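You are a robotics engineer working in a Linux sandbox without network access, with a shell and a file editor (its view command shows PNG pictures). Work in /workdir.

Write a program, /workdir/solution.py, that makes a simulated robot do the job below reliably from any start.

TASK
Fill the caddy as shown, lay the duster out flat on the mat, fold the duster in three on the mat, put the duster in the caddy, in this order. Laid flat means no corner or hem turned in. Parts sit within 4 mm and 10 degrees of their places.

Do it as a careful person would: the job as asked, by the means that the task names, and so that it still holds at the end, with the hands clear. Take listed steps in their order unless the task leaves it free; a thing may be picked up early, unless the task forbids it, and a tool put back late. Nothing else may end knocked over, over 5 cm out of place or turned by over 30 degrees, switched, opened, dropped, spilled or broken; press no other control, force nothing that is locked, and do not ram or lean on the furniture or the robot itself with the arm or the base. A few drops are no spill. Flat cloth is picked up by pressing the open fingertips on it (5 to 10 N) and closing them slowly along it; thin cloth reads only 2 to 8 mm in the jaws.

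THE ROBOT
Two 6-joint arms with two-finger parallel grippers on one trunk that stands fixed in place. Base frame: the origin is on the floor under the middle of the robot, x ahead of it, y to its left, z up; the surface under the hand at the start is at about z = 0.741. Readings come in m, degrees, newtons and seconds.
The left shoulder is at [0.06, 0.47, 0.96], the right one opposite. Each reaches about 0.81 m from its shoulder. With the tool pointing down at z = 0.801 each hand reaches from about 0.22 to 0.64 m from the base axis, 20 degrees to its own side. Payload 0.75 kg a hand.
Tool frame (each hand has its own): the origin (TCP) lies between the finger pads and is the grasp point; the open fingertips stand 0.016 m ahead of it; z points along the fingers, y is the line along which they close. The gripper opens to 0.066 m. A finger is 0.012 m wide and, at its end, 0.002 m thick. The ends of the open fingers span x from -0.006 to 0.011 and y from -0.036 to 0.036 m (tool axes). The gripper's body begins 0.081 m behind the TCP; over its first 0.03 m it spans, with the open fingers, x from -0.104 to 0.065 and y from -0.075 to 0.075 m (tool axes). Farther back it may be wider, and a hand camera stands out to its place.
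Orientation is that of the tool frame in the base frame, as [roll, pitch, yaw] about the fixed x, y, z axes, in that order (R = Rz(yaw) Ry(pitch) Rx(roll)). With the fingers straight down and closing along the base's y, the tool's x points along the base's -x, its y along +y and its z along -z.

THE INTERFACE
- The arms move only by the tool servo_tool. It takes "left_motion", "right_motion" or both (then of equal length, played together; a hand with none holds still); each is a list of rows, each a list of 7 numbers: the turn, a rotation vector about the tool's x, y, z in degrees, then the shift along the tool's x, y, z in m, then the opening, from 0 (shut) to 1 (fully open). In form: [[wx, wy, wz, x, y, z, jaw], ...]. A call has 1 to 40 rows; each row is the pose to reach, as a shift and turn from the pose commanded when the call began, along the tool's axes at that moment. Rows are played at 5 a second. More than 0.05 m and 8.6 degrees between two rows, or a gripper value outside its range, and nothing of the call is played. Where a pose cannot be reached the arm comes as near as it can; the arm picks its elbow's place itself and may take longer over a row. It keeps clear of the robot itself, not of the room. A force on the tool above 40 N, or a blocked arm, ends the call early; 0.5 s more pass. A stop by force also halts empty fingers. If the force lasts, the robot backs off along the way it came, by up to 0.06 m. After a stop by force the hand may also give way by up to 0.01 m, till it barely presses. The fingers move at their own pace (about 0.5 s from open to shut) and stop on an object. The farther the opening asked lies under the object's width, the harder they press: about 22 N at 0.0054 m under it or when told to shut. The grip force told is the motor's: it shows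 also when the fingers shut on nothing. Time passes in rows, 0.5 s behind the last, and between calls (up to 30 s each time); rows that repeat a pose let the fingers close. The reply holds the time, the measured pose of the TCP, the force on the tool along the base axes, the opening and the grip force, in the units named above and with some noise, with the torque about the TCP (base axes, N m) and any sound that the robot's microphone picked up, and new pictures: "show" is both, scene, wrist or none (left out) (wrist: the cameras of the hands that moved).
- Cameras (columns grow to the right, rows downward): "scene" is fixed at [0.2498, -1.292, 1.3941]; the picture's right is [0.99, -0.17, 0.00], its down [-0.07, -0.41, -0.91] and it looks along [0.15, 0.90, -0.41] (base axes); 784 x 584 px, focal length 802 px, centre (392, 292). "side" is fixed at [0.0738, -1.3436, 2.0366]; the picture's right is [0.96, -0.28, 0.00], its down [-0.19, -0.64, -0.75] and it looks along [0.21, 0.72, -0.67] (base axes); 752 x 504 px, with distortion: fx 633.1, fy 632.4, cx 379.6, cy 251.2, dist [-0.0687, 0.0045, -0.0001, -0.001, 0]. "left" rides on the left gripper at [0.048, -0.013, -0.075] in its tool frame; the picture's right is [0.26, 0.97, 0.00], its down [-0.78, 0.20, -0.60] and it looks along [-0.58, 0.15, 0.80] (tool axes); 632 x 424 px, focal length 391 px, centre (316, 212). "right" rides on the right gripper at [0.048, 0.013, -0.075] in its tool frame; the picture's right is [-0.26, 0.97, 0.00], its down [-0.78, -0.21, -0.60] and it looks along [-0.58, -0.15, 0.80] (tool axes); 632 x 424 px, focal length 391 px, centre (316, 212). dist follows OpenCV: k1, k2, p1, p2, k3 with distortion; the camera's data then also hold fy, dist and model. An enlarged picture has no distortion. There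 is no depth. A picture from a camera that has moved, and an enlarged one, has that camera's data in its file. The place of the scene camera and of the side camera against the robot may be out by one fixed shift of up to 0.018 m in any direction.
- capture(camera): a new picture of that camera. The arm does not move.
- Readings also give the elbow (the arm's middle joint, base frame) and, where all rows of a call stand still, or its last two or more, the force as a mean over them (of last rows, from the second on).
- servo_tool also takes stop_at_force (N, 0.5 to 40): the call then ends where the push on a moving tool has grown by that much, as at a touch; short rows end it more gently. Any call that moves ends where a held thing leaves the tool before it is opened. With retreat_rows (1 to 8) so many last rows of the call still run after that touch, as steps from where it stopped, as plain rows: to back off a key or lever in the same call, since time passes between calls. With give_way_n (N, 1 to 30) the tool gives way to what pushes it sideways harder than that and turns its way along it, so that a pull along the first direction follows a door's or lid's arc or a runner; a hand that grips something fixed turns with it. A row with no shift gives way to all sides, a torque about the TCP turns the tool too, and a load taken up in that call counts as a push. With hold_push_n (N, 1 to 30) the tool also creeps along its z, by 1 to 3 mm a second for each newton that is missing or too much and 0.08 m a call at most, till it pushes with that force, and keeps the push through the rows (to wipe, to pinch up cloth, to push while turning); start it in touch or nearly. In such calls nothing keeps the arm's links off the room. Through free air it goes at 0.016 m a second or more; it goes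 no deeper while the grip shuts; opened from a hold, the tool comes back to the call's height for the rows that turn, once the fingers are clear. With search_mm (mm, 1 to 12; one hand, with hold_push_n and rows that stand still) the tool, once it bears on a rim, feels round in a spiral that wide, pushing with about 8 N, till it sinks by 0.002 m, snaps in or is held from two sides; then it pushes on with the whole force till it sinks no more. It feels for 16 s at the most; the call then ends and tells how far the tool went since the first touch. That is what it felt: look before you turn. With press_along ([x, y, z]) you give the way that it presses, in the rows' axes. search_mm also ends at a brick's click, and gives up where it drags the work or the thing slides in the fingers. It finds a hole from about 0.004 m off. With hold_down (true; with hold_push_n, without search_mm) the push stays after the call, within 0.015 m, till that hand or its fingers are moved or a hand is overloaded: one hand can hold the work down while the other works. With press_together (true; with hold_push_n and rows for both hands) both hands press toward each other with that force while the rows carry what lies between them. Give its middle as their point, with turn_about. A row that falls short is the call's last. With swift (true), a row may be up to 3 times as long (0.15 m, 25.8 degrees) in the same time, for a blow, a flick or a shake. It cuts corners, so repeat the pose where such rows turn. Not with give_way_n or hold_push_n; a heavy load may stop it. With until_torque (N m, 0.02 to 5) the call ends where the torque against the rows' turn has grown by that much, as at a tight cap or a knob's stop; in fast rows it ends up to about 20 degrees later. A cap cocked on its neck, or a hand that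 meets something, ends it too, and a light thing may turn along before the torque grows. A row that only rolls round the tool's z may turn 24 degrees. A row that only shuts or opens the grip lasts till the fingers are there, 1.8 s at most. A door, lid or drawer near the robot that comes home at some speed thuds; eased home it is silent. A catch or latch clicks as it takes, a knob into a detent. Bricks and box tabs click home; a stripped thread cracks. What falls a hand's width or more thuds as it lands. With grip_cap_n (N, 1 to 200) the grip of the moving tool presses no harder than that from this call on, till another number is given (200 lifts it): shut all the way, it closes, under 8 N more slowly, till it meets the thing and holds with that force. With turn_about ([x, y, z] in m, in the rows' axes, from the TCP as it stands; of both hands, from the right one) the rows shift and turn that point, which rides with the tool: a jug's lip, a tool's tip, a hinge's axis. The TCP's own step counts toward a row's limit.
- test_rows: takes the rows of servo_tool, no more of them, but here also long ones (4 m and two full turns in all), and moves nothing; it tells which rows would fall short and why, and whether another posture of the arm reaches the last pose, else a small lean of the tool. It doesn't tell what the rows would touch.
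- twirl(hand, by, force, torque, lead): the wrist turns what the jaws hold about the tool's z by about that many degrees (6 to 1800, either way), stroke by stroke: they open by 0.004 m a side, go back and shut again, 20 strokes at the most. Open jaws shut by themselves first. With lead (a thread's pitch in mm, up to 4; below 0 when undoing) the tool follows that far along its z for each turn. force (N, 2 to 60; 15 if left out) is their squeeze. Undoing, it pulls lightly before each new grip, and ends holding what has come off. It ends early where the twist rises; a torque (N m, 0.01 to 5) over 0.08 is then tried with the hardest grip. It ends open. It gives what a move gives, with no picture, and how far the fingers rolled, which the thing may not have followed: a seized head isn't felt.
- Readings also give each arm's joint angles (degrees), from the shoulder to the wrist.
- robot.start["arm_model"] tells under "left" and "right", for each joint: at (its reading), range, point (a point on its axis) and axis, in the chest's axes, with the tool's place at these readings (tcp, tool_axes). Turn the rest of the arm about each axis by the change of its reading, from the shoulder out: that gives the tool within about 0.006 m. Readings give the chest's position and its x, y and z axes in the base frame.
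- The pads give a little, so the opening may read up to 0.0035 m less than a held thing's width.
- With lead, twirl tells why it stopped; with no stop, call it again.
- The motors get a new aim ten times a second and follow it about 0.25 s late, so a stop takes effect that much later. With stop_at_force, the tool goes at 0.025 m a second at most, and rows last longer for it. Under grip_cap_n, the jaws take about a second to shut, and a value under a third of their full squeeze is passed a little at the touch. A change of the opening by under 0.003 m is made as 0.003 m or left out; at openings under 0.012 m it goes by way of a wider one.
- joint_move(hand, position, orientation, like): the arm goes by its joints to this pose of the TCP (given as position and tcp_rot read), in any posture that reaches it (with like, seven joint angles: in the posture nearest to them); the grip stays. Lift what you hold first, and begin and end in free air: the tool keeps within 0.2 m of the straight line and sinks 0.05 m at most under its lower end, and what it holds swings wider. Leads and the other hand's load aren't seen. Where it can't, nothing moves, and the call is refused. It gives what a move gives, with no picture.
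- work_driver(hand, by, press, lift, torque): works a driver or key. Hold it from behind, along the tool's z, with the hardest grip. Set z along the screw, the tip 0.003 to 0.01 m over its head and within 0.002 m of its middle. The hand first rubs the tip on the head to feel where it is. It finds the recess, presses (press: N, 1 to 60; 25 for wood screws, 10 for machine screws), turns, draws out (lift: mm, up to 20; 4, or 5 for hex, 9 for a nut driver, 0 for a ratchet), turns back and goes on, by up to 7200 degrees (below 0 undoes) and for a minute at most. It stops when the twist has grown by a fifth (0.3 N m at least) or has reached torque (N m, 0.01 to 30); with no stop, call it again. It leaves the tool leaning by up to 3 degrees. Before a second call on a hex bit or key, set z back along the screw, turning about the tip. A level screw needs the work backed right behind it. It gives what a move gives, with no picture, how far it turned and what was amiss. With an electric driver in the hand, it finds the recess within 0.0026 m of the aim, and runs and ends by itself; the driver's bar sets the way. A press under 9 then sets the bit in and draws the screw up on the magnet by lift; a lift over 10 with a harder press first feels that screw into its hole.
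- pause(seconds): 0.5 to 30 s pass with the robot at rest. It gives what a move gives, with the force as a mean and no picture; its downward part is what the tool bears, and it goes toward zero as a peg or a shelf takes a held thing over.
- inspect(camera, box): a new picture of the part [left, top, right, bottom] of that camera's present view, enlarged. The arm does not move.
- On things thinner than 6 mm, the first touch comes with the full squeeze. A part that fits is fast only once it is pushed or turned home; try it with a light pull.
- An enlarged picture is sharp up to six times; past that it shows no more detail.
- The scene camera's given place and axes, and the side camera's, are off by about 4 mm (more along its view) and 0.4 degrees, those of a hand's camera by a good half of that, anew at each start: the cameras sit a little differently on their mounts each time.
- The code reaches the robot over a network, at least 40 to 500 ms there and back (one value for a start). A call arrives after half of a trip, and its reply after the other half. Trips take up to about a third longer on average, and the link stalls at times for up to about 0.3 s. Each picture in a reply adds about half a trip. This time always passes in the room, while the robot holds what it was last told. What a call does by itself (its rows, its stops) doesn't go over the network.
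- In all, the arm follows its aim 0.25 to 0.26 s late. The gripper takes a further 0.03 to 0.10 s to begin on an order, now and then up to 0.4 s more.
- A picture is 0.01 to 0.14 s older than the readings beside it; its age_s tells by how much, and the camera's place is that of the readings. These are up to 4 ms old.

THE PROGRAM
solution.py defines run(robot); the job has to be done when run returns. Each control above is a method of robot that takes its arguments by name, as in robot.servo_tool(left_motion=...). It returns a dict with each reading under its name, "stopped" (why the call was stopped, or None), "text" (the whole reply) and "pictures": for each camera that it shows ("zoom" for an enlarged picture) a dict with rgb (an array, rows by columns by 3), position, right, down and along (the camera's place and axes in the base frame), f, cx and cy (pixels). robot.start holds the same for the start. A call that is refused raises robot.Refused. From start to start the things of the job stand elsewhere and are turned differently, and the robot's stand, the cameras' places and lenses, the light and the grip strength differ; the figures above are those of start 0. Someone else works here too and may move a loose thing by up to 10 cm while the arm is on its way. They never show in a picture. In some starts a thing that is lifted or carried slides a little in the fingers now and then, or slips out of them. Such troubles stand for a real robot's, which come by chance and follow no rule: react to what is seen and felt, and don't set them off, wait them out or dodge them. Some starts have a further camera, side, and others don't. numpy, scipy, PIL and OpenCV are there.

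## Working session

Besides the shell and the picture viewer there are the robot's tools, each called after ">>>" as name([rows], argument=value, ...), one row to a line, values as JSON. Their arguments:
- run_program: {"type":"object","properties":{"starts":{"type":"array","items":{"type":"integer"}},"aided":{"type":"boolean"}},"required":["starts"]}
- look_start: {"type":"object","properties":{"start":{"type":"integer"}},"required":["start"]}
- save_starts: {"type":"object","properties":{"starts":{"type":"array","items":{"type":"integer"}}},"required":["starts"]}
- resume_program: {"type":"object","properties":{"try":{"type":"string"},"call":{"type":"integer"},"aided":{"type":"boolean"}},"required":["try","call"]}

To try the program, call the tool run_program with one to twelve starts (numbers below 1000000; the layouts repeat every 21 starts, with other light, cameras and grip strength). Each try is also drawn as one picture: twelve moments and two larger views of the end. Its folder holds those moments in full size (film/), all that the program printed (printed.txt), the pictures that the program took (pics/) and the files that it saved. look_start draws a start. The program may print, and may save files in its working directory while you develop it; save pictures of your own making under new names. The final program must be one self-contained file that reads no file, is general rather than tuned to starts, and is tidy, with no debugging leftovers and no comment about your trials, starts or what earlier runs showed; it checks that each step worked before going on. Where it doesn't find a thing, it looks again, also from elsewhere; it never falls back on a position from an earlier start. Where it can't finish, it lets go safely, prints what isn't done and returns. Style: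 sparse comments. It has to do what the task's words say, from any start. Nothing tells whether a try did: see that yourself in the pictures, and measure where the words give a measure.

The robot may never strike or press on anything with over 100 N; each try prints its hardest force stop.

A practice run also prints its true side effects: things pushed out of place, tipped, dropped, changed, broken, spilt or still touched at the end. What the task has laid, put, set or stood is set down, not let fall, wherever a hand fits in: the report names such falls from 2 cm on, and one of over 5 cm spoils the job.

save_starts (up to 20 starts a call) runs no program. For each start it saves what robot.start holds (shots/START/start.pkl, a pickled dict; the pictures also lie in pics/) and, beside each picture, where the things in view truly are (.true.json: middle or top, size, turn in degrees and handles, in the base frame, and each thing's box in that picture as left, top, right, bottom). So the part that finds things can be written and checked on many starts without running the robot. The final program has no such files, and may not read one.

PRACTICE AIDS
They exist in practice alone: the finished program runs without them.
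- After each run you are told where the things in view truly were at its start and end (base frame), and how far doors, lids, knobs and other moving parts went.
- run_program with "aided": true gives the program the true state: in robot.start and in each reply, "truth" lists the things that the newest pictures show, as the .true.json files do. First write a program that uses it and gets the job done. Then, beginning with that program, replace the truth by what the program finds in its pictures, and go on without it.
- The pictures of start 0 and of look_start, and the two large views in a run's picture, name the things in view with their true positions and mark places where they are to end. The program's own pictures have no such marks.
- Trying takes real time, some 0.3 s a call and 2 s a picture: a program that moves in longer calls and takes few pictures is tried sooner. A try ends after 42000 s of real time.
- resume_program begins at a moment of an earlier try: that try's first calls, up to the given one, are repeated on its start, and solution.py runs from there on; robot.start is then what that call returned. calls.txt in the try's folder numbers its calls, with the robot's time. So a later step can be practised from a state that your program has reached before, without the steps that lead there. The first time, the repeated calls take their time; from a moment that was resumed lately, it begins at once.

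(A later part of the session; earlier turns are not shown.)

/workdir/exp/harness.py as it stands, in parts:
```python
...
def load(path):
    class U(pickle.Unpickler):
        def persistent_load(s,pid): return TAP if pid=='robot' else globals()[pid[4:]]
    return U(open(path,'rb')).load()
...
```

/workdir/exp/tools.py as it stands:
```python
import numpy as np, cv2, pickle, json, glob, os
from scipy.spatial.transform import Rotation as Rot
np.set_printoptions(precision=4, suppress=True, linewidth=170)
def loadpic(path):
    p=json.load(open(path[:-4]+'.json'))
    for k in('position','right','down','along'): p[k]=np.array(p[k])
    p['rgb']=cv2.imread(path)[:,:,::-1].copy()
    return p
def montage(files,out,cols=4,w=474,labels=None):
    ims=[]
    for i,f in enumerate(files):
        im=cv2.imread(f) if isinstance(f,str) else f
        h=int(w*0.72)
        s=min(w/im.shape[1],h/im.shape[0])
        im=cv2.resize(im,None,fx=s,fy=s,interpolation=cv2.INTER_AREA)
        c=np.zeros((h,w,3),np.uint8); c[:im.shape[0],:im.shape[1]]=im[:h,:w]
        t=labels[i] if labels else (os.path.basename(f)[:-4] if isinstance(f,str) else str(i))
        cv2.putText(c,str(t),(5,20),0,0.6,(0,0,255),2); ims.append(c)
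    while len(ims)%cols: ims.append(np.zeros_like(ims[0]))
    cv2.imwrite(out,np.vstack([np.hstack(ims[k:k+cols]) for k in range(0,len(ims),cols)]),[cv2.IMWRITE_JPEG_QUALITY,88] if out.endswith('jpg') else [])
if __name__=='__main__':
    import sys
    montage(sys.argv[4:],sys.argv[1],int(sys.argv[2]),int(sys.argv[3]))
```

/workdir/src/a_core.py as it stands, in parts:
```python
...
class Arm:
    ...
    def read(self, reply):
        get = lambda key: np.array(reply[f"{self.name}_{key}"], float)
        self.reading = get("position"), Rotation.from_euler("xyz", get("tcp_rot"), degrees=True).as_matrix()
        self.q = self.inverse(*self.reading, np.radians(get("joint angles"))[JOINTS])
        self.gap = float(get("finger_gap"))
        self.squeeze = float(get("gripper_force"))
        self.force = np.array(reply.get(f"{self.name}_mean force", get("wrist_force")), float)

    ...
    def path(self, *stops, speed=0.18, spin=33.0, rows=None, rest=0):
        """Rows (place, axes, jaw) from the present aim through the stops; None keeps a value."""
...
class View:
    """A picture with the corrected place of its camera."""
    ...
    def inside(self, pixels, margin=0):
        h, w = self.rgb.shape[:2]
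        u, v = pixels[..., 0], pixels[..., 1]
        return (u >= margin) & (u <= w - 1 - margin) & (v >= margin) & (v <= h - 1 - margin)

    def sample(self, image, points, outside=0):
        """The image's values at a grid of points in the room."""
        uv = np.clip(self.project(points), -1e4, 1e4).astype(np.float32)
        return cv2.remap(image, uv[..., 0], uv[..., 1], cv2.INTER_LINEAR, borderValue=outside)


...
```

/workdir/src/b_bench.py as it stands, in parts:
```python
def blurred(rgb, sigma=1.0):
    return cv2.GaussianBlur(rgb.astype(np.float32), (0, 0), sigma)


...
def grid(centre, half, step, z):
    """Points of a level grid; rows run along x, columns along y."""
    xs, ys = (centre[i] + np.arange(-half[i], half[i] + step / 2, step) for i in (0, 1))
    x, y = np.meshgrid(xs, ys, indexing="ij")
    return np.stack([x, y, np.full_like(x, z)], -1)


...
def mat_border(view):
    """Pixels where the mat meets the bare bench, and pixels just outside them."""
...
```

```bash
cd /workdir; cat > /tmp/t.py <<'EOF'
exec(open('src/a_core.py').read()+open('src/b_bench.py').read())
import pickle,json,time
np.set_printoptions(precision=2,suppress=True,linewidth=200)
for i in range(40):
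    S=pickle.load(open(f'shots/{i}/start.pkl','rb'))
    T=[t for t in json.load(open(f'shots/{i}/pics/000_side.true.json'))['things'] if t['name']=='mat'][0]['top']
    o=[]
    for n in('scene','side','left','right'):
        v=View(S['pictures'][n]); im=blurred(v.rgb,2)
        P=grid(T[:2],(0.13,0.15),0.01,0.743); c=v.sample(im,P).reshape(-1,3); c=c[c[:,1]>45]
        if len(c)<5: continue
        c=np.median(c,0); o.append(f'{n} {c.round()} gr {(c[1]-c[0])/(c[1]+c[0]+10):.2f} g/b {c[1]/c[2]:.2f}')
    print(i,' | '.join(o))
EOF
python3 /tmp/t.py
```

```text
0 scene [106. 120. 108.] gr 0.06 g/b 1.10 | side [71. 88. 75.] gr 0.10 g/b 1.18 | left [66. 87. 72.] gr 0.13 g/b 1.21 | right [70. 92. 77.] gr 0.13 g/b 1.20
1 scene [ 96. 116. 116.] gr 0.09 g/b 1.00 | side [60. 81. 74.] gr 0.14 g/b 1.09 | left [60. 76. 64.] gr 0.11 g/b 1.19 | right [ 74. 103.  88.] gr 0.16 g/b 1.18
2 scene [111. 120. 110.] gr 0.04 g/b 1.09 | side [ 90. 103.  86.] gr 0.06 g/b 1.20 | left [73. 90. 72.] gr 0.10 g/b 1.26 | right [ 81. 106.  83.] gr 0.12 g/b 1.28
3 scene [125. 134. 126.] gr 0.03 g/b 1.06 | side [75. 90. 75.] gr 0.08 g/b 1.19 | left [ 81. 104.  84.] gr 0.12 g/b 1.25 | right [ 89. 112.  87.] gr 0.11 g/b 1.28
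4 scene [112. 128. 123.] gr 0.06 g/b 1.04 | side [88. 94. 85.] gr 0.03 g/b 1.12 | left [55. 77. 65.] gr 0.15 g/b 1.18 | right [ 78. 106.  89.] gr 0.14 g/b 1.19
5 scene [130. 144. 137.] gr 0.05 g/b 1.05 | side [79. 90. 86.] gr 0.06 g/b 1.04 | left [60. 81. 69.] gr 0.14 g/b 1.17 | right [66. 99. 88.] gr 0.19 g/b 1.13
6 scene [111. 124. 117.] gr 0.06 g/b 1.07 | side [59. 71. 61.] gr 0.08 g/b 1.16 | left [ 86. 108.  90.] gr 0.10 g/b 1.20 | right [64. 87. 70.] gr 0.14 g/b 1.24
7 scene [122. 131. 108.] gr 0.04 g/b 1.21 | side [72. 87. 66.] gr 0.09 g/b 1.32 | left [52. 67. 52.] gr 0.12 g/b 1.29 | right [77. 95. 72.] gr 0.10 g/b 1.33
8 scene [ 98. 112.  99.] gr 0.06 g/b 1.14 | side [63. 80. 59.] gr 0.11 g/b 1.35 | left [67. 84. 63.] gr 0.10 g/b 1.32 | right [70. 92. 70.] gr 0.13 g/b 1.30
9 scene [122. 128. 112.] gr 0.02 g/b 1.15 | side [74. 87. 72.] gr 0.08 g/b 1.21 | left [ 87. 110.  87.] gr 0.11 g/b 1.27 | right [71. 95. 75.] gr 0.14 g/b 1.26
10 scene [114. 137. 123.] gr 0.09 g/b 1.11 | side [ 89. 104.  84.] gr 0.07 g/b 1.24 | left [ 83. 104.  81.] gr 0.10 g/b 1.28 | right [105. 128.  94.] gr 0.09 g/b 1.35
11 scene [117. 131. 126.] gr 0.05 g/b 1.04 | side [104. 128. 118.] gr 0.10 g/b 1.09 | left [68. 93. 82.] gr 0.14 g/b 1.14 | right [ 74. 112. 101.] gr 0.19 g/b 1.11
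12 scene [141. 142. 124.] gr 0.00 g/b 1.14 | side [ 88. 110.  94.] gr 0.10 g/b 1.16 | left [69. 95. 80.] gr 0.15 g/b 1.18 | right [ 78. 103.  83.] gr 0.13 g/b 1.24
13 scene [116. 132. 116.] gr 0.06 g/b 1.14 | side [ 83. 103.  81.] gr 0.10 g/b 1.27 | left [65. 89. 76.] gr 0.14 g/b 1.17 | right [ 79. 107.  87.] gr 0.14 g/b 1.23
14 scene [123. 131. 125.] gr 0.03 g/b 1.05 | side [67. 79. 68.] gr 0.08 g/b 1.17 | left [69. 91. 74.] gr 0.13 g/b 1.22 | right [72. 90. 71.] gr 0.10 g/b 1.27
15 scene [112. 127. 123.] gr 0.06 g/b 1.03 | side [ 95. 118. 108.] gr 0.10 g/b 1.08 | left [58. 81. 73.] gr 0.15 g/b 1.11 | right [ 76. 110.  98.] gr 0.17 g/b 1.12
16 scene [109. 125. 114.] gr 0.07 g/b 1.10 | side [ 93. 111.  96.] gr 0.08 g/b 1.15 | left [ 87. 117.  95.] gr 0.14 g/b 1.23 | right [ 81. 107.  89.] gr 0.13 g/b 1.20
17 scene [116. 129. 113.] gr 0.05 g/b 1.14 | side [64. 84. 66.] gr 0.13 g/b 1.26 | left [69. 90. 73.] gr 0.13 g/b 1.23 | right [ 90. 114.  91.] gr 0.11 g/b 1.25
18 scene [ 97. 119. 118.] gr 0.10 g/b 1.01 | side [ 81. 102.  92.] gr 0.11 g/b 1.11 | left [ 76. 102.  86.] gr 0.13 g/b 1.18 | right [ 83. 108.  91.] gr 0.13 g/b 1.19
19 scene [147. 160. 153.] gr 0.04 g/b 1.05 | side [ 76. 100.  84.] gr 0.13 g/b 1.19 | left [69. 89. 74.] gr 0.12 g/b 1.20 | right [ 96. 128. 108.] gr 0.14 g/b 1.19
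20 scene [117. 129. 120.] gr 0.05 g/b 1.08 | side [75. 99. 90.] gr 0.13 g/b 1.10 | left [54. 69. 56.] gr 0.12 g/b 1.24 | right [70. 96. 78.] gr 0.15 g/b 1.23
21 scene [105. 114.  94.] gr 0.04 g/b 1.21 | side [ 85. 104.  80.] gr 0.10 g/b 1.30 | left [72. 91. 69.] gr 0.11 g/b 1.31 | right [ 96. 125.  96.] gr 0.12 g/b 1.30
22 scene [125. 137. 124.] gr 0.05 g/b 1.11 | side [ 91. 107.  92.] gr 0.08 g/b 1.17 | left [71. 96. 79.] gr 0.14 g/b 1.22 | right [ 78. 105.  86.] gr 0.14 g/b 1.22
23 scene [120. 132. 118.] gr 0.04 g/b 1.12 | side [82. 91. 72.] gr 0.05 g/b 1.26 | left [58. 76. 60.] gr 0.13 g/b 1.27 | right [102. 127. 100.] gr 0.11 g/b 1.27
24 scene [133. 141. 129.] gr 0.03 g/b 1.10 | side [67. 69. 63.] gr 0.01 g/b 1.09 | left [ 80. 100.  75.] gr 0.10 g/b 1.34 | right [ 91. 113.  84.] gr 0.10 g/b 1.34
25 scene [ 99. 119. 110.] gr 0.09 g/b 1.09 | side [77. 97. 81.] gr 0.11 g/b 1.20 | left [ 79. 106.  85.] gr 0.14 g/b 1.24 | right [ 76. 104.  86.] gr 0.15 g/b 1.21
26 scene [132. 140. 126.] gr 0.03 g/b 1.11 | side [84. 92. 84.] gr 0.04 g/b 1.10 | left [71. 91. 71.] gr 0.11 g/b 1.28 | right [76. 99. 80.] gr 0.13 g/b 1.24
27 scene [110. 124. 112.] gr 0.06 g/b 1.10 | side [76. 93. 76.] gr 0.09 g/b 1.23 | left [68. 93. 75.] gr 0.14 g/b 1.23 | right [ 80. 104.  85.] gr 0.12 g/b 1.23
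28 scene [117. 128. 120.] gr 0.04 g/b 1.06 | side [65. 72. 70.] gr 0.05 g/b 1.03 | left [61. 81. 66.] gr 0.13 g/b 1.22 | right [ 79. 107.  85.] gr 0.14 g/b 1.25
29 scene [101. 118. 110.] gr 0.08 g/b 1.08 | side [ 84. 105.  87.] gr 0.11 g/b 1.21 | left [ 78. 100.  81.] gr 0.12 g/b 1.23 | right [ 78. 101.  81.] gr 0.12 g/b 1.25
30 scene [111. 123. 113.] gr 0.05 g/b 1.08 | side [71. 81. 75.] gr 0.06 g/b 1.08 | left [57. 75. 62.] gr 0.13 g/b 1.21 | right [61. 82. 67.] gr 0.14 g/b 1.22
31 scene [107. 119. 112.] gr 0.05 g/b 1.06 | side [58. 69. 66.] gr 0.09 g/b 1.05 | left [64. 86. 73.] gr 0.14 g/b 1.17 | right [ 76. 101.  86.] gr 0.14 g/b 1.17
32 scene [121. 130. 110.] gr 0.03 g/b 1.18 | side [62. 69. 57.] gr 0.05 g/b 1.20 | left [68. 84. 63.] gr 0.09 g/b 1.32 | right [ 91. 113.  83.] gr 0.10 g/b 1.36
33 scene [121. 134. 119.] gr 0.05 g/b 1.13 | side [ 86. 106.  91.] gr 0.10 g/b 1.16 | left [73. 93. 74.] gr 0.12 g/b 1.27 | right [ 92. 117.  93.] gr 0.12 g/b 1.26
34 scene [147. 146. 139.] gr -0.00 g/b 1.05 | side [74. 79. 84.] gr 0.03 g/b 0.95 | left [73. 99. 85.] gr 0.14 g/b 1.16 | right [ 95. 126. 108.] gr 0.14 g/b 1.17
35 scene [119. 128. 113.] gr 0.03 g/b 1.12 | side [ 83. 100.  84.] gr 0.09 g/b 1.19 | left [73. 90. 71.] gr 0.10 g/b 1.26 | right [ 92. 118.  94.] gr 0.11 g/b 1.26
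36 scene [115. 134. 121.] gr 0.07 g/b 1.11 | side [59. 65. 62.] gr 0.04 g/b 1.04 | left [66. 88. 72.] gr 0.13 g/b 1.22 | right [ 80. 105.  87.] gr 0.13 g/b 1.20
37 scene [102. 121. 111.] gr 0.08 g/b 1.09 | side [ 82. 101.  82.] gr 0.10 g/b 1.24 | left [ 79. 101.  83.] gr 0.12 g/b 1.22 | right [ 89. 110.  89.] gr 0.10 g/b 1.24
38 scene [119. 131. 125.] gr 0.05 g/b 1.05 | side [72. 80. 66.] gr 0.05 g/b 1.22 | left [66. 86. 70.] gr 0.12 g/b 1.23 | right [ 78. 104.  85.] gr 0.14 g/b 1.22
39 scene [142. 154. 144.] gr 0.04 g/b 1.07 | side [ 91. 109.  93.] gr 0.09 g/b 1.18 | left [ 78. 107.  88.] gr 0.15 g/b 1.22 | right [100. 126. 106.] gr 0.11 g/b 1.20
```

```bash
cd /workdir; cat > /tmp/t.py <<'EOF'
exec(open('src/a_core.py').read()+open('src/b_bench.py').read())
import sys; sys.path.insert(0,'exp')
from tools import loadpic
import pickle,json,time,glob
np.set_printoptions(precision=2,suppress=True,linewidth=200)
for f in sorted(glob.glob('runs/004_start1/pics/*t.png')):
    v=View(loadpic(f)); e,o=mat_border(v); o=(e+(o-e)*2).astype(int); o=o[v.inside(o)]
    c=np.median(v.rgb[o[:,1],o[:,0]],0); print(f[-13:],c,c/c[1],v.rgb.mean().round())
for i in range(40):
    S=pickle.load(open(f'shots/{i}/start.pkl','rb'))
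    out=[]
    for n in('left','right'):
        v=View(S['pictures'][n]); e,o=mat_border(v); o=(e+(o-e)*2).astype(int); o=o[v.inside(o)]
        c=np.median(v.rgb[o[:,1],o[:,0]],0); out.append(f'{c} {c/c[1]}')
    print(i,out)
EOF
python3 /tmp/t.py
```

```text
/000_left.png [156. 144. 125.] [1.08 1.   0.87] 110.0
000_right.png [155.5 152.  138. ] [1.02 1.   0.91] 100.0
/002_left.png [162. 148. 132.] [1.09 1.   0.89] 73.0
/004_left.png [162. 148. 131.] [1.09 1.   0.89] 94.0
/006_left.png [168.  154.5 137. ] [1.09 1.   0.89] 81.0
/007_left.png [163.  151.  136.5] [1.08 1.   0.9 ] 70.0
/008_left.png [174. 161. 142.] [1.08 1.   0.88] 92.0
/010_left.png [165.5 152.5 135.5] [1.09 1.   0.89] 79.0
/011_left.png [181. 167. 151.] [1.08 1.   0.9 ] 77.0
/012_left.png [163. 150. 134.] [1.09 1.   0.89] 78.0
/014_left.png [164. 151. 135.] [1.09 1.   0.89] 95.0
/015_left.png [167. 155. 138.] [1.08 1.   0.89] 93.0
/016_left.png [156. 143. 131.] [1.09 1.   0.92] 67.0
/018_left.png [159. 146. 129.] [1.09 1.   0.88] 88.0
/019_left.png [160.  145.5 130. ] [1.1  1.   0.89] 100.0
/020_left.png [168. 155. 137.] [1.08 1.   0.88] 91.0
/022_left.png [171. 158. 142.] [1.08 1.   0.9 ] 67.0
024_right.png [161.  158.  144.5] [1.02 1.   0.91] 87.0
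026_right.png [164.5 161.  146.5] [1.02 1.   0.91] 98.0
027_right.png [180. 177. 165.] [1.02 1.   0.93] 73.0
028_right.png [181.5 177.  161. ] [1.03 1.   0.91] 101.0
030_right.png [167. 163. 150.] [1.02 1.   0.92] 91.0
031_right.png [167. 164. 150.] [1.02 1.   0.91] 105.0
033_right.png [208. 206. 191.] [1.01 1.   0.93] 86.0
034_right.png [160.  156.5 142. ] [1.02 1.   0.91] 93.0
036_right.png [162.  158.5 144. ] [1.02 1.   0.91] 87.0
037_right.png [169.5 166.  152. ] [1.02 1.   0.92] 75.0
038_right.png [160. 157. 144.] [1.02 1.   0.92] 86.0
040_right.png [165. 164. 151.] [1.01 1.   0.92] 104.0
041_right.png [194. 193. 179.] [1.01 1.   0.93] 89.0
0 ['[149. 142. 124.] [1.05 1.   0.87]', '[170. 162. 143.] [1.05 1.   0.88]']
1 ['[156. 144. 125.] [1.08 1.   0.87]', '[155.5 152.  138. ] [1.02 1.   0.91]']
2 ['[167. 150. 126.] [1.11 1.   0.84]', '[131.5 118.5  99.5] [1.11 1.   0.84]']
3 ['[196.  179.5 156.5] [1.09 1.   0.87]', '[189. 171. 144.] [1.11 1.   0.84]']
4 ['[172. 170. 154.] [1.01 1.   0.91]', '[209.  202.  183.5] [1.03 1.   0.91]']
5 ['[179. 174. 160.] [1.03 1.   0.92]', '[153.  158.  150.5] [0.97 1.   0.95]']
6 ['[180.5 167.  145.5] [1.08 1.   0.87]', '[148.  140.  122.5] [1.06 1.   0.88]']
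7 ['[171.5 156.  130. ] [1.1  1.   0.83]', '[157. 138. 112.] [1.14 1.   0.81]']
8 ['[172. 155. 127.] [1.11 1.   0.82]', '[156.5 144.  118.5] [1.09 1.   0.82]']
9 ['[190.5 174.  149. ] [1.09 1.   0.86]', '[163.  153.5 132. ] [1.06 1.   0.86]']
10 ['[207. 188. 158.] [1.1  1.   0.84]', '[227. 196. 157.] [1.16 1.   0.8 ]']
11 ['[162.  158.5 148. ] [1.02 1.   0.93]', '[170. 178. 173.] [0.96 1.   0.97]']
12 ['[161.  156.5 143.5] [1.03 1.   0.92]', '[181. 169. 147.] [1.07 1.   0.87]']
13 ['[210. 203. 186.] [1.03 1.   0.92]', '[188.5 178.  157. ] [1.06 1.   0.88]']
14 ['[156. 148. 129.] [1.05 1.   0.87]', '[168.  149.5 127. ] [1.12 1.   0.85]']
15 ['[129. 129. 124.] [1.   1.   0.96]', '[164. 167. 159.] [0.98 1.   0.95]']
16 ['[190. 185. 165.] [1.03 1.   0.89]', '[172. 165. 146.] [1.04 1.   0.88]']
17 ['[195.  182.5 159. ] [1.07 1.   0.87]', '[195.  177.5 151. ] [1.1  1.   0.85]']
18 ['[178. 169. 154.] [1.05 1.   0.91]', '[186. 172. 156.] [1.08 1.   0.91]']
19 ['[185. 173. 156.] [1.07 1.   0.9 ]', '[217. 204. 185.] [1.06 1.   0.91]']
20 ['[147.  133.5 115. ] [1.1  1.   0.86]', '[159. 154. 137.] [1.03 1.   0.89]']
21 ['[173. 158. 133.] [1.09 1.   0.84]', '[209. 191. 159.] [1.09 1.   0.83]']
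22 ['[152.5 149.5 131. ] [1.02 1.   0.88]', '[163. 157. 138.] [1.04 1.   0.88]']
23 ['[195.5 179.  153. ] [1.09 1.   0.85]', '[177. 158. 135.] [1.12 1.   0.85]']
24 ['[160.5 146.5 116. ] [1.1  1.   0.79]', '[197. 172. 139.] [1.15 1.   0.81]']
25 ['[189. 179. 157.] [1.06 1.   0.88]', '[165. 159. 142.] [1.04 1.   0.89]']
26 ['[156. 141. 123.] [1.11 1.   0.87]', '[169. 156. 135.] [1.08 1.   0.87]']
27 ['[152.  146.5 127. ] [1.04 1.   0.87]', '[179.5 165.5 145.5] [1.08 1.   0.88]']
28 ['[174.  165.5 145. ] [1.05 1.   0.88]', '[164. 156. 134.] [1.05 1.   0.86]']
29 ['[143. 134. 119.] [1.07 1.   0.89]', '[184.  171.  150.5] [1.08 1.   0.88]']
30 ['[169. 159. 142.] [1.06 1.   0.89]', '[139. 130. 115.] [1.07 1.   0.88]']
31 ['[152. 147. 133.] [1.03 1.   0.9 ]', '[173. 163. 148.] [1.06 1.   0.91]']
32 ['[207.  180.5 148.5] [1.15 1.   0.82]', '[200. 176. 141.] [1.14 1.   0.8 ]']
33 ['[166. 153. 131.] [1.08 1.   0.86]', '[212.5 194.5 168. ] [1.09 1.   0.86]']
34 ['[163. 157. 146.] [1.04 1.   0.93]', '[214.  202.5 187. ] [1.06 1.   0.92]']
35 ['[nan nan nan] [nan nan nan]', '[207. 190. 162.] [1.09 1.   0.85]']
36 ['[169.  159.5 137.5] [1.06 1.   0.86]', '[174. 162. 144.] [1.07 1.   0.89]']
37 ['[176. 164. 145.] [1.07 1.   0.88]', '[195.5 177.  153.5] [1.1  1.   0.87]']
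38 ['[196.5 184.  161. ] [1.07 1.   0.88]', '[173. 164. 144.] [1.05 1.   0.88]']
39 ['[179. 172. 152.] [1.04 1.   0.88]', '[212. 198. 173.] [1.07 1.   0.87]']
numpy/_core/fromnumeric.py:3860: RuntimeWarning: Mean of empty slice.
  return _methods._mean(a, axis=axis, dtype=dtype,
numpy/_core/_methods.py:136: RuntimeWarning: invalid value encountered in divide
  ret = um.true_divide(
```

```bash
cd /workdir; ls; ls src exp runs; cat src/a_core.py
```

```text
exp
pics
runs
shots
solution.py
src
start0
v
exp:
base0.py
e1.py
e2.py
e3.py
fit1.py
fit2.py
harness.py
kin.py
ortho.py
stiff.py
tools.py

runs:
003_start1
004_start1
004_start10
005_start1

src:
a_core.py
b_bench.py
"""Fill the care kit caddy, then spread, fold and stow the duster."""
import cv2
import numpy as np
from scipy import ndimage
from scipy.optimize import least_squares
from scipy.spatial.transform import Rotation

BENCH = 0.740
MAT_TOP = BENCH + 0.003
MAT_HALF = np.array([0.18, 0.245])
OPENING = 0.066
TIP = 0.016
WRIST = 0.200
REACH = 0.590
UP = np.array([0.0, 0.0, 1.0])
JOINTS = [0, 1, 3, 4, 5, 6]
# Per joint: how far it trails its aim going up and down its range, and its give per N m.
TRAIL_UP = np.radians([0.12, 0.65, 0.25, 0.12, 0.25, 0.15])
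TRAIL_DOWN = np.radians([0.12, 1.10, 0.40, 0.12, 0.25, 0.15])
GIVE = np.radians([0.47, 0.47, 0.25, 1.2, 0.75, 1.5])


class Failed(Exception):
    """A step could not be done."""


def unit(v):
    v = np.asarray(v, float)
    return v / (np.linalg.norm(v, axis=-1, keepdims=True) + 1e-12)


def norm(v):
    return float(np.linalg.norm(v))


def turn(vector):
    return cv2.Rodrigues(np.asarray(vector, float))[0]


def turn_of(matrix):
    return Rotation.from_matrix(matrix).as_rotvec()


def heading(degrees):
    return np.array([np.cos(np.radians(degrees)), np.sin(np.radians(degrees))])


def bearing(v):
    return float(np.degrees(np.arctan2(v[1], v[0])))


def wrap(degrees, period=360.0):
    return (degrees + period / 2) % period - period / 2


def at(xy, z):
    return np.array([xy[0], xy[1], z], float)


def planar(degrees):
    c, s = heading(degrees)
    return np.array([[c, -s], [s, c]])


def tool(facing, lean=0.0):
    """Fingers down and leaning toward `facing`; they close across it, the camera looks along it."""
    return Rotation.from_euler("ZY", [facing, -lean], degrees=True).as_matrix() @ np.diag([-1.0, 1.0, -1.0])


class Arm:
    """One arm: its readings, what it was told, and the corrections that give its true pose."""

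    def __init__(self, name, start):
        model = start["arm_model"][name]
        chest = np.array(start["chest position"])
        self.name = name
        self.side = 1.0 if name == "left" else -1.0
        self.zero = np.radians(model["at"])[JOINTS]
        self.limits = np.radians(model["range"])[JOINTS]
        self.points = np.array(model["point"])[JOINTS] + chest
        self.axes = unit(np.array(model["axis"])[JOINTS])
        self.home = np.array(model["tcp"]) + chest, Rotation.from_matrix(np.array(model["tool_axes"]).T).as_matrix()
        self.shoulder = self.points[1]
        self.offset = np.zeros(6)
        self.mount = np.zeros(6)
        self.read(start)
        self.jaw = 1.0
        self.resync()
        picture = start["pictures"][name]
        p, R = self.reading
        self.eye = R.T @ (picture["position"] - p), R.T @ axes_of(picture)

    def chain(self, q):
        R, t = np.eye(3), np.zeros(3)
        axes, points = [], []
        for axis, point, angle in zip(self.axes, self.points, q - self.zero):
            axes.append(R @ axis)
            points.append(R @ point + t)
            step = turn(axis * angle)
            t = t + R @ (point - step @ point)
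            R = R @ step
        return R @ self.home[0] + t, R @ self.home[1], np.array(axes), np.array(points)

    def forward(self, q):
        return self.chain(q)[:2]

    def jacobian(self, q):
        p, _, axes, points = self.chain(q)
        return np.vstack([np.cross(axes, p - points).T, axes.T])

    def inverse(self, p, R, q):
        q = np.array(q, float)
        for _ in range(40):
            p1, R1, axes, points = self.chain(q)
            error = np.r_[p - p1, turn_of(R @ R1.T)]
            if np.abs(error).max() < 2e-6:
                break
            J = np.vstack([np.cross(axes, p1 - points).T, axes.T])
            step = np.linalg.solve(J.T @ J + 1e-6 * np.eye(6), J.T @ error)
            q += step * min(1.0, 0.4 / np.abs(step).max())
            q[2] = max(q[2], np.radians(18))
        return q

    def read(self, reply):
        get = lambda key: np.array(reply[f"{self.name}_{key}"], float)
        self.reading = get("position"), Rotation.from_euler("xyz", get("tcp_rot"), degrees=True).as_matrix()
        self.q = self.inverse(*self.reading, np.radians(get("joint angles"))[JOINTS])
        self.gap = float(get("finger_gap"))
        self.squeeze = float(get("gripper_force"))
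        self.force = np.array(reply.get(f"{self.name}_mean force", get("wrist_force")), float)

    def resync(self):
        """Take the present pose as the commanded one, as the robot does after a stop."""
        self.told = self.reading
        self.aim_q = self.q.copy()
        self.trail = np.zeros(6)

    @property
    def pose(self):
        return self.forward(self.q + self.offset)

    @property
    def aim(self):
        return self.forward(self.aim_q + self.offset)

    def facing(self, xy):
        return bearing(np.asarray(xy)[:2] - self.shoulder[:2])

    def reaches(self, p, R):
        return norm(p - WRIST * R[:, 2] - self.shoulder) <= REACH

    def lean_for(self, points, facing, least=0.0, most=42.0):
        """The smallest lean with which all the points are in reach, or None."""
        for lean in np.arange(least, most + 0.1, 1.0):
            if all(self.reaches(np.asarray(p), tool(facing, lean)) for p in points):
                return float(lean)
        return None

    def path(self, *stops, speed=0.18, spin=33.0, rows=None, rest=0):
        """Rows (place, axes, jaw) from the present aim through the stops; None keeps a value."""
        p0, R0 = self.aim
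        jaw0, out = self.jaw, []
        for stop in stops:
            p, R, jaw = (tuple(stop) + (None, None))[:3]
            p = p0 if p is None else np.asarray(p, float)
            R = R0 if R is None else R
            jaw = jaw0 if jaw is None else jaw
            swing = self.swing(p0, R0, p, R)
            n = rows or int(np.ceil(max(1, 5 * norm(p - p0) / speed, 5 * swing[0] / spin)))
            for t in np.arange(1, n + 1) / n:
                out.append((p0 + (p - p0) * t, swing[1](t), jaw0 + (jaw - jaw0) * t))
            p0, R0, jaw0 = p, R, jaw
        return out + out[-1:] * rest

    def swing(self, p0, R0, p1, R1):
        """Angle and course of a turn that keeps the wrist's roll off its end stops."""
        f0, f1 = (bearing([R[1, 1], -R[0, 1]]) for R in (R0, R1))
        a0, a1 = self.facing(p0), self.facing(p1)
        yaw = np.radians(wrap(f1 - a1) - wrap(f0 - a0) + wrap(a1 - a0))
        rest = turn_of(R0.T @ turn(-yaw * UP) @ R1)
        return np.degrees(np.hypot(yaw, norm(rest))), lambda t: turn(t * yaw * UP) @ R0 @ turn(t * rest)

    def commands(self, path, push=None):
        """Joint aims and commanded poses for a path of true poses, with friction made up for."""
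        aim, trail, out = self.aim_q, self.trail, []
        for i, (p, R, jaw) in enumerate(path):
            q = self.inverse(p, R, aim + self.offset) - self.offset
            trail = np.clip(trail + 3.0 * (q - aim), -TRAIL_DOWN, TRAIL_UP)
            aim, told = q, q + trail
            if push is not None:
                force = np.broadcast_to(push, (len(path), 3))[i]
                told = told + GIVE * (self.jacobian(q)[:3].T @ force)
            told[2] = max(told[2], np.radians(16))
            out.append((self.forward(told), jaw, aim, trail))
        return out


def axes_of(picture):
    return np.array([picture["right"], picture["down"], picture["along"]], float).T


class View:
    """A picture with the corrected place of its camera."""

    def __init__(self, picture, arm=None, shift=None):
        self.rgb = np.asarray(picture["rgb"])
        self.f = np.array([picture["f"], picture.get("fy", picture["f"])], float)
        self.centre = np.array([picture["cx"], picture["cy"]], float) - 0.5
        if picture.get("dist") is not None:
            K = np.array([[self.f[0], 0, self.centre[0]], [0, self.f[1], self.centre[1]], [0, 0, 1]])
            self.rgb = cv2.undistort(self.rgb, K, np.array(picture["dist"], float))
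        self.given = np.array(picture["position"], float), axes_of(picture)
        self.c, self.C = self.given
        self.arm = arm.name if arm else None
        if arm:
            self.q, self.gap = arm.q.copy(), arm.gap
            self.read = arm.forward(self.q)
            self.correct(arm, arm.offset, arm.mount)
        elif shift is not None:
            self.move(shift)

    def correct(self, arm, offset, mount):
        p, R = self.tool = arm.forward(self.q + offset)
        swing = R @ self.read[1].T
        self.C = swing @ self.given[1] @ turn(mount[:3])
        self.c = p + swing @ (self.given[0] - self.read[0] + self.given[1] @ mount[3:])

    def move(self, shift):
        self.C, self.c = self.given[1] @ turn(shift[:3]), self.given[0] + shift[3:]

    def project(self, points):
        local = (np.asarray(points, float) - self.c) @ self.C
        return local[..., :2] / np.maximum(local[..., 2:], 1e-4) * self.f + self.centre

    def rays(self, pixels):
        flat = (np.asarray(pixels, float) - self.centre) / self.f
        return np.concatenate([flat, np.ones(flat.shape[:-1] + (1,))], -1) @ self.C.T

    def onto(self, pixels, z):
        rays = self.rays(pixels)
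        return self.c + rays * ((z - self.c[2]) / np.minimum(rays[..., 2:], -1e-3))

    def inside(self, pixels, margin=0):
        h, w = self.rgb.shape[:2]
        u, v = pixels[..., 0], pixels[..., 1]
        return (u >= margin) & (u <= w - 1 - margin) & (v >= margin) & (v <= h - 1 - margin)

    def sample(self, image, points, outside=0):
        """The image's values at a grid of points in the room."""
        uv = np.clip(self.project(points), -1e4, 1e4).astype(np.float32)
        return cv2.remap(image, uv[..., 0], uv[..., 1], cv2.INTER_LINEAR, borderValue=outside)


class Rig:
    """The robot, moved and seen in true coordinates."""

    def __init__(self, robot):
        self.robot = robot
        self.left, self.right = self.arms = [Arm(name, robot.start) for name in ("left", "right")]
        self.fixed = {name: np.zeros(6) for name in ("scene", "side") if name in robot.start["pictures"]}
        self.stopped = None

    def take(self, reply):
        for arm in self.arms:
            arm.read(reply)
        self.stopped = reply["stopped"]
        self.text = reply["text"]
        return reply

    def look(self, arm, box=None):
        if box is None:
            return View(self.robot.capture(camera=arm.name)["pictures"][arm.name], arm)
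        return View(self.robot.inspect(camera=arm.name, box=[int(v) for v in box])["pictures"]["zoom"], arm)

    def look_fixed(self, name, box=None):
        if box is None:
            return View(self.robot.capture(camera=name)["pictures"][name], shift=self.fixed[name])
        picture = self.robot.inspect(camera=name, box=[int(v) for v in box])["pictures"]["zoom"]
        return View(picture, shift=self.fixed[name])

    def play(self, paths, push=None, **options):
        """Play {arm: rows}; returns False if the robot stopped early."""
        n = max(len(path) for path in paths.values())
        plans = {arm: arm.commands(path + path[-1:] * (n - len(path)), push) for arm, path in paths.items()}
        plans = self.subdivide(plans)
        for first in range(0, len(next(iter(plans.values()))), 40):
            motions = {}
            for arm, plan in plans.items():
                p0, R0 = arm.told
                motions[arm.name + "_motion"] = [
                    np.r_[np.degrees(turn_of(R0.T @ R)), R0.T @ (p - p0), np.clip(jaw, 0, 1)].tolist()
                    for (p, R), jaw, _, _ in plan[first:first + 40]]
            self.take(self.robot.servo_tool(**motions, **options))
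            for arm, plan in plans.items():
                if self.stopped:
                    arm.resync()
                else:
                    arm.told, arm.jaw, arm.aim_q, arm.trail = plan[first:first + 40][-1]
            if self.stopped:
                return False
        return True

    @staticmethod
    def subdivide(plans):
        """Split the rows that are too long for the robot."""
        out = {arm: [] for arm in plans}
        last = {arm: arm.told for arm in plans}
        for step in zip(*plans.values()):
            moves = [(row[0][0] - last[arm][0], turn_of(last[arm][1].T @ row[0][1])) for arm, row in zip(plans, step)]
            n = int(np.ceil(max(max(norm(d) / 0.048, np.degrees(norm(w)) / 8.3, 1) for d, w in moves)))
            for arm, row, (d, w) in zip(plans, step, moves):
                p, R = last[arm]
                out[arm] += [((p + d * k / n, R @ turn(w * k / n)),) + row[1:] for k in range(1, n + 1)]
                last[arm] = row[0]
        return out

    def move(self, arm, *stops, speed=0.18, spin=33.0, rows=None, rest=0, **options):
        return self.play({arm: arm.path(*stops, speed=speed, spin=spin, rows=rows, rest=rest)}, **options)

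    def settle(self, *arms, within=0.0015, tries=3):
        """Nudge the joints till the tools are where they were aimed."""
        for _ in range(tries):
            off = [arm for arm in arms if norm(arm.pose[0] - arm.aim[0]) > within]
            if not off:
                return
            motions = {}
            for arm in off:
                error = arm.aim_q - arm.q
                told = arm.inverse(*arm.told, arm.q)
                slack = np.where(error > 0, TRAIL_UP, -TRAIL_DOWN) - (told - arm.q)
                slack = np.where((slack * error > 0) & (np.abs(error) > np.radians(0.1)), 0.8 * slack, 0)
                told = told + error + slack
                told[2] = max(told[2], np.radians(16))
                p, R = arm.forward(told)
                p0, R0 = arm.told
                n = int(np.ceil(max(norm(p - p0) / 0.04, np.degrees(norm(turn_of(R0.T @ R))) / 8, 1)))
                row = np.r_[np.degrees(turn_of(R0.T @ R)), R0.T @ (p - p0)] / n
                motions[arm.name + "_motion"] = [row.tolist() + [float(arm.jaw)]]
                arm.told = p0 + (p - p0) / n, R0 @ turn(np.radians(row[:3]))
                arm.trail = np.clip(told - arm.aim_q, -TRAIL_DOWN, TRAIL_UP)
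            self.take(self.robot.servo_tool(**motions))
            if self.stopped:
                for arm in off:
                    arm.resync()
                return
```

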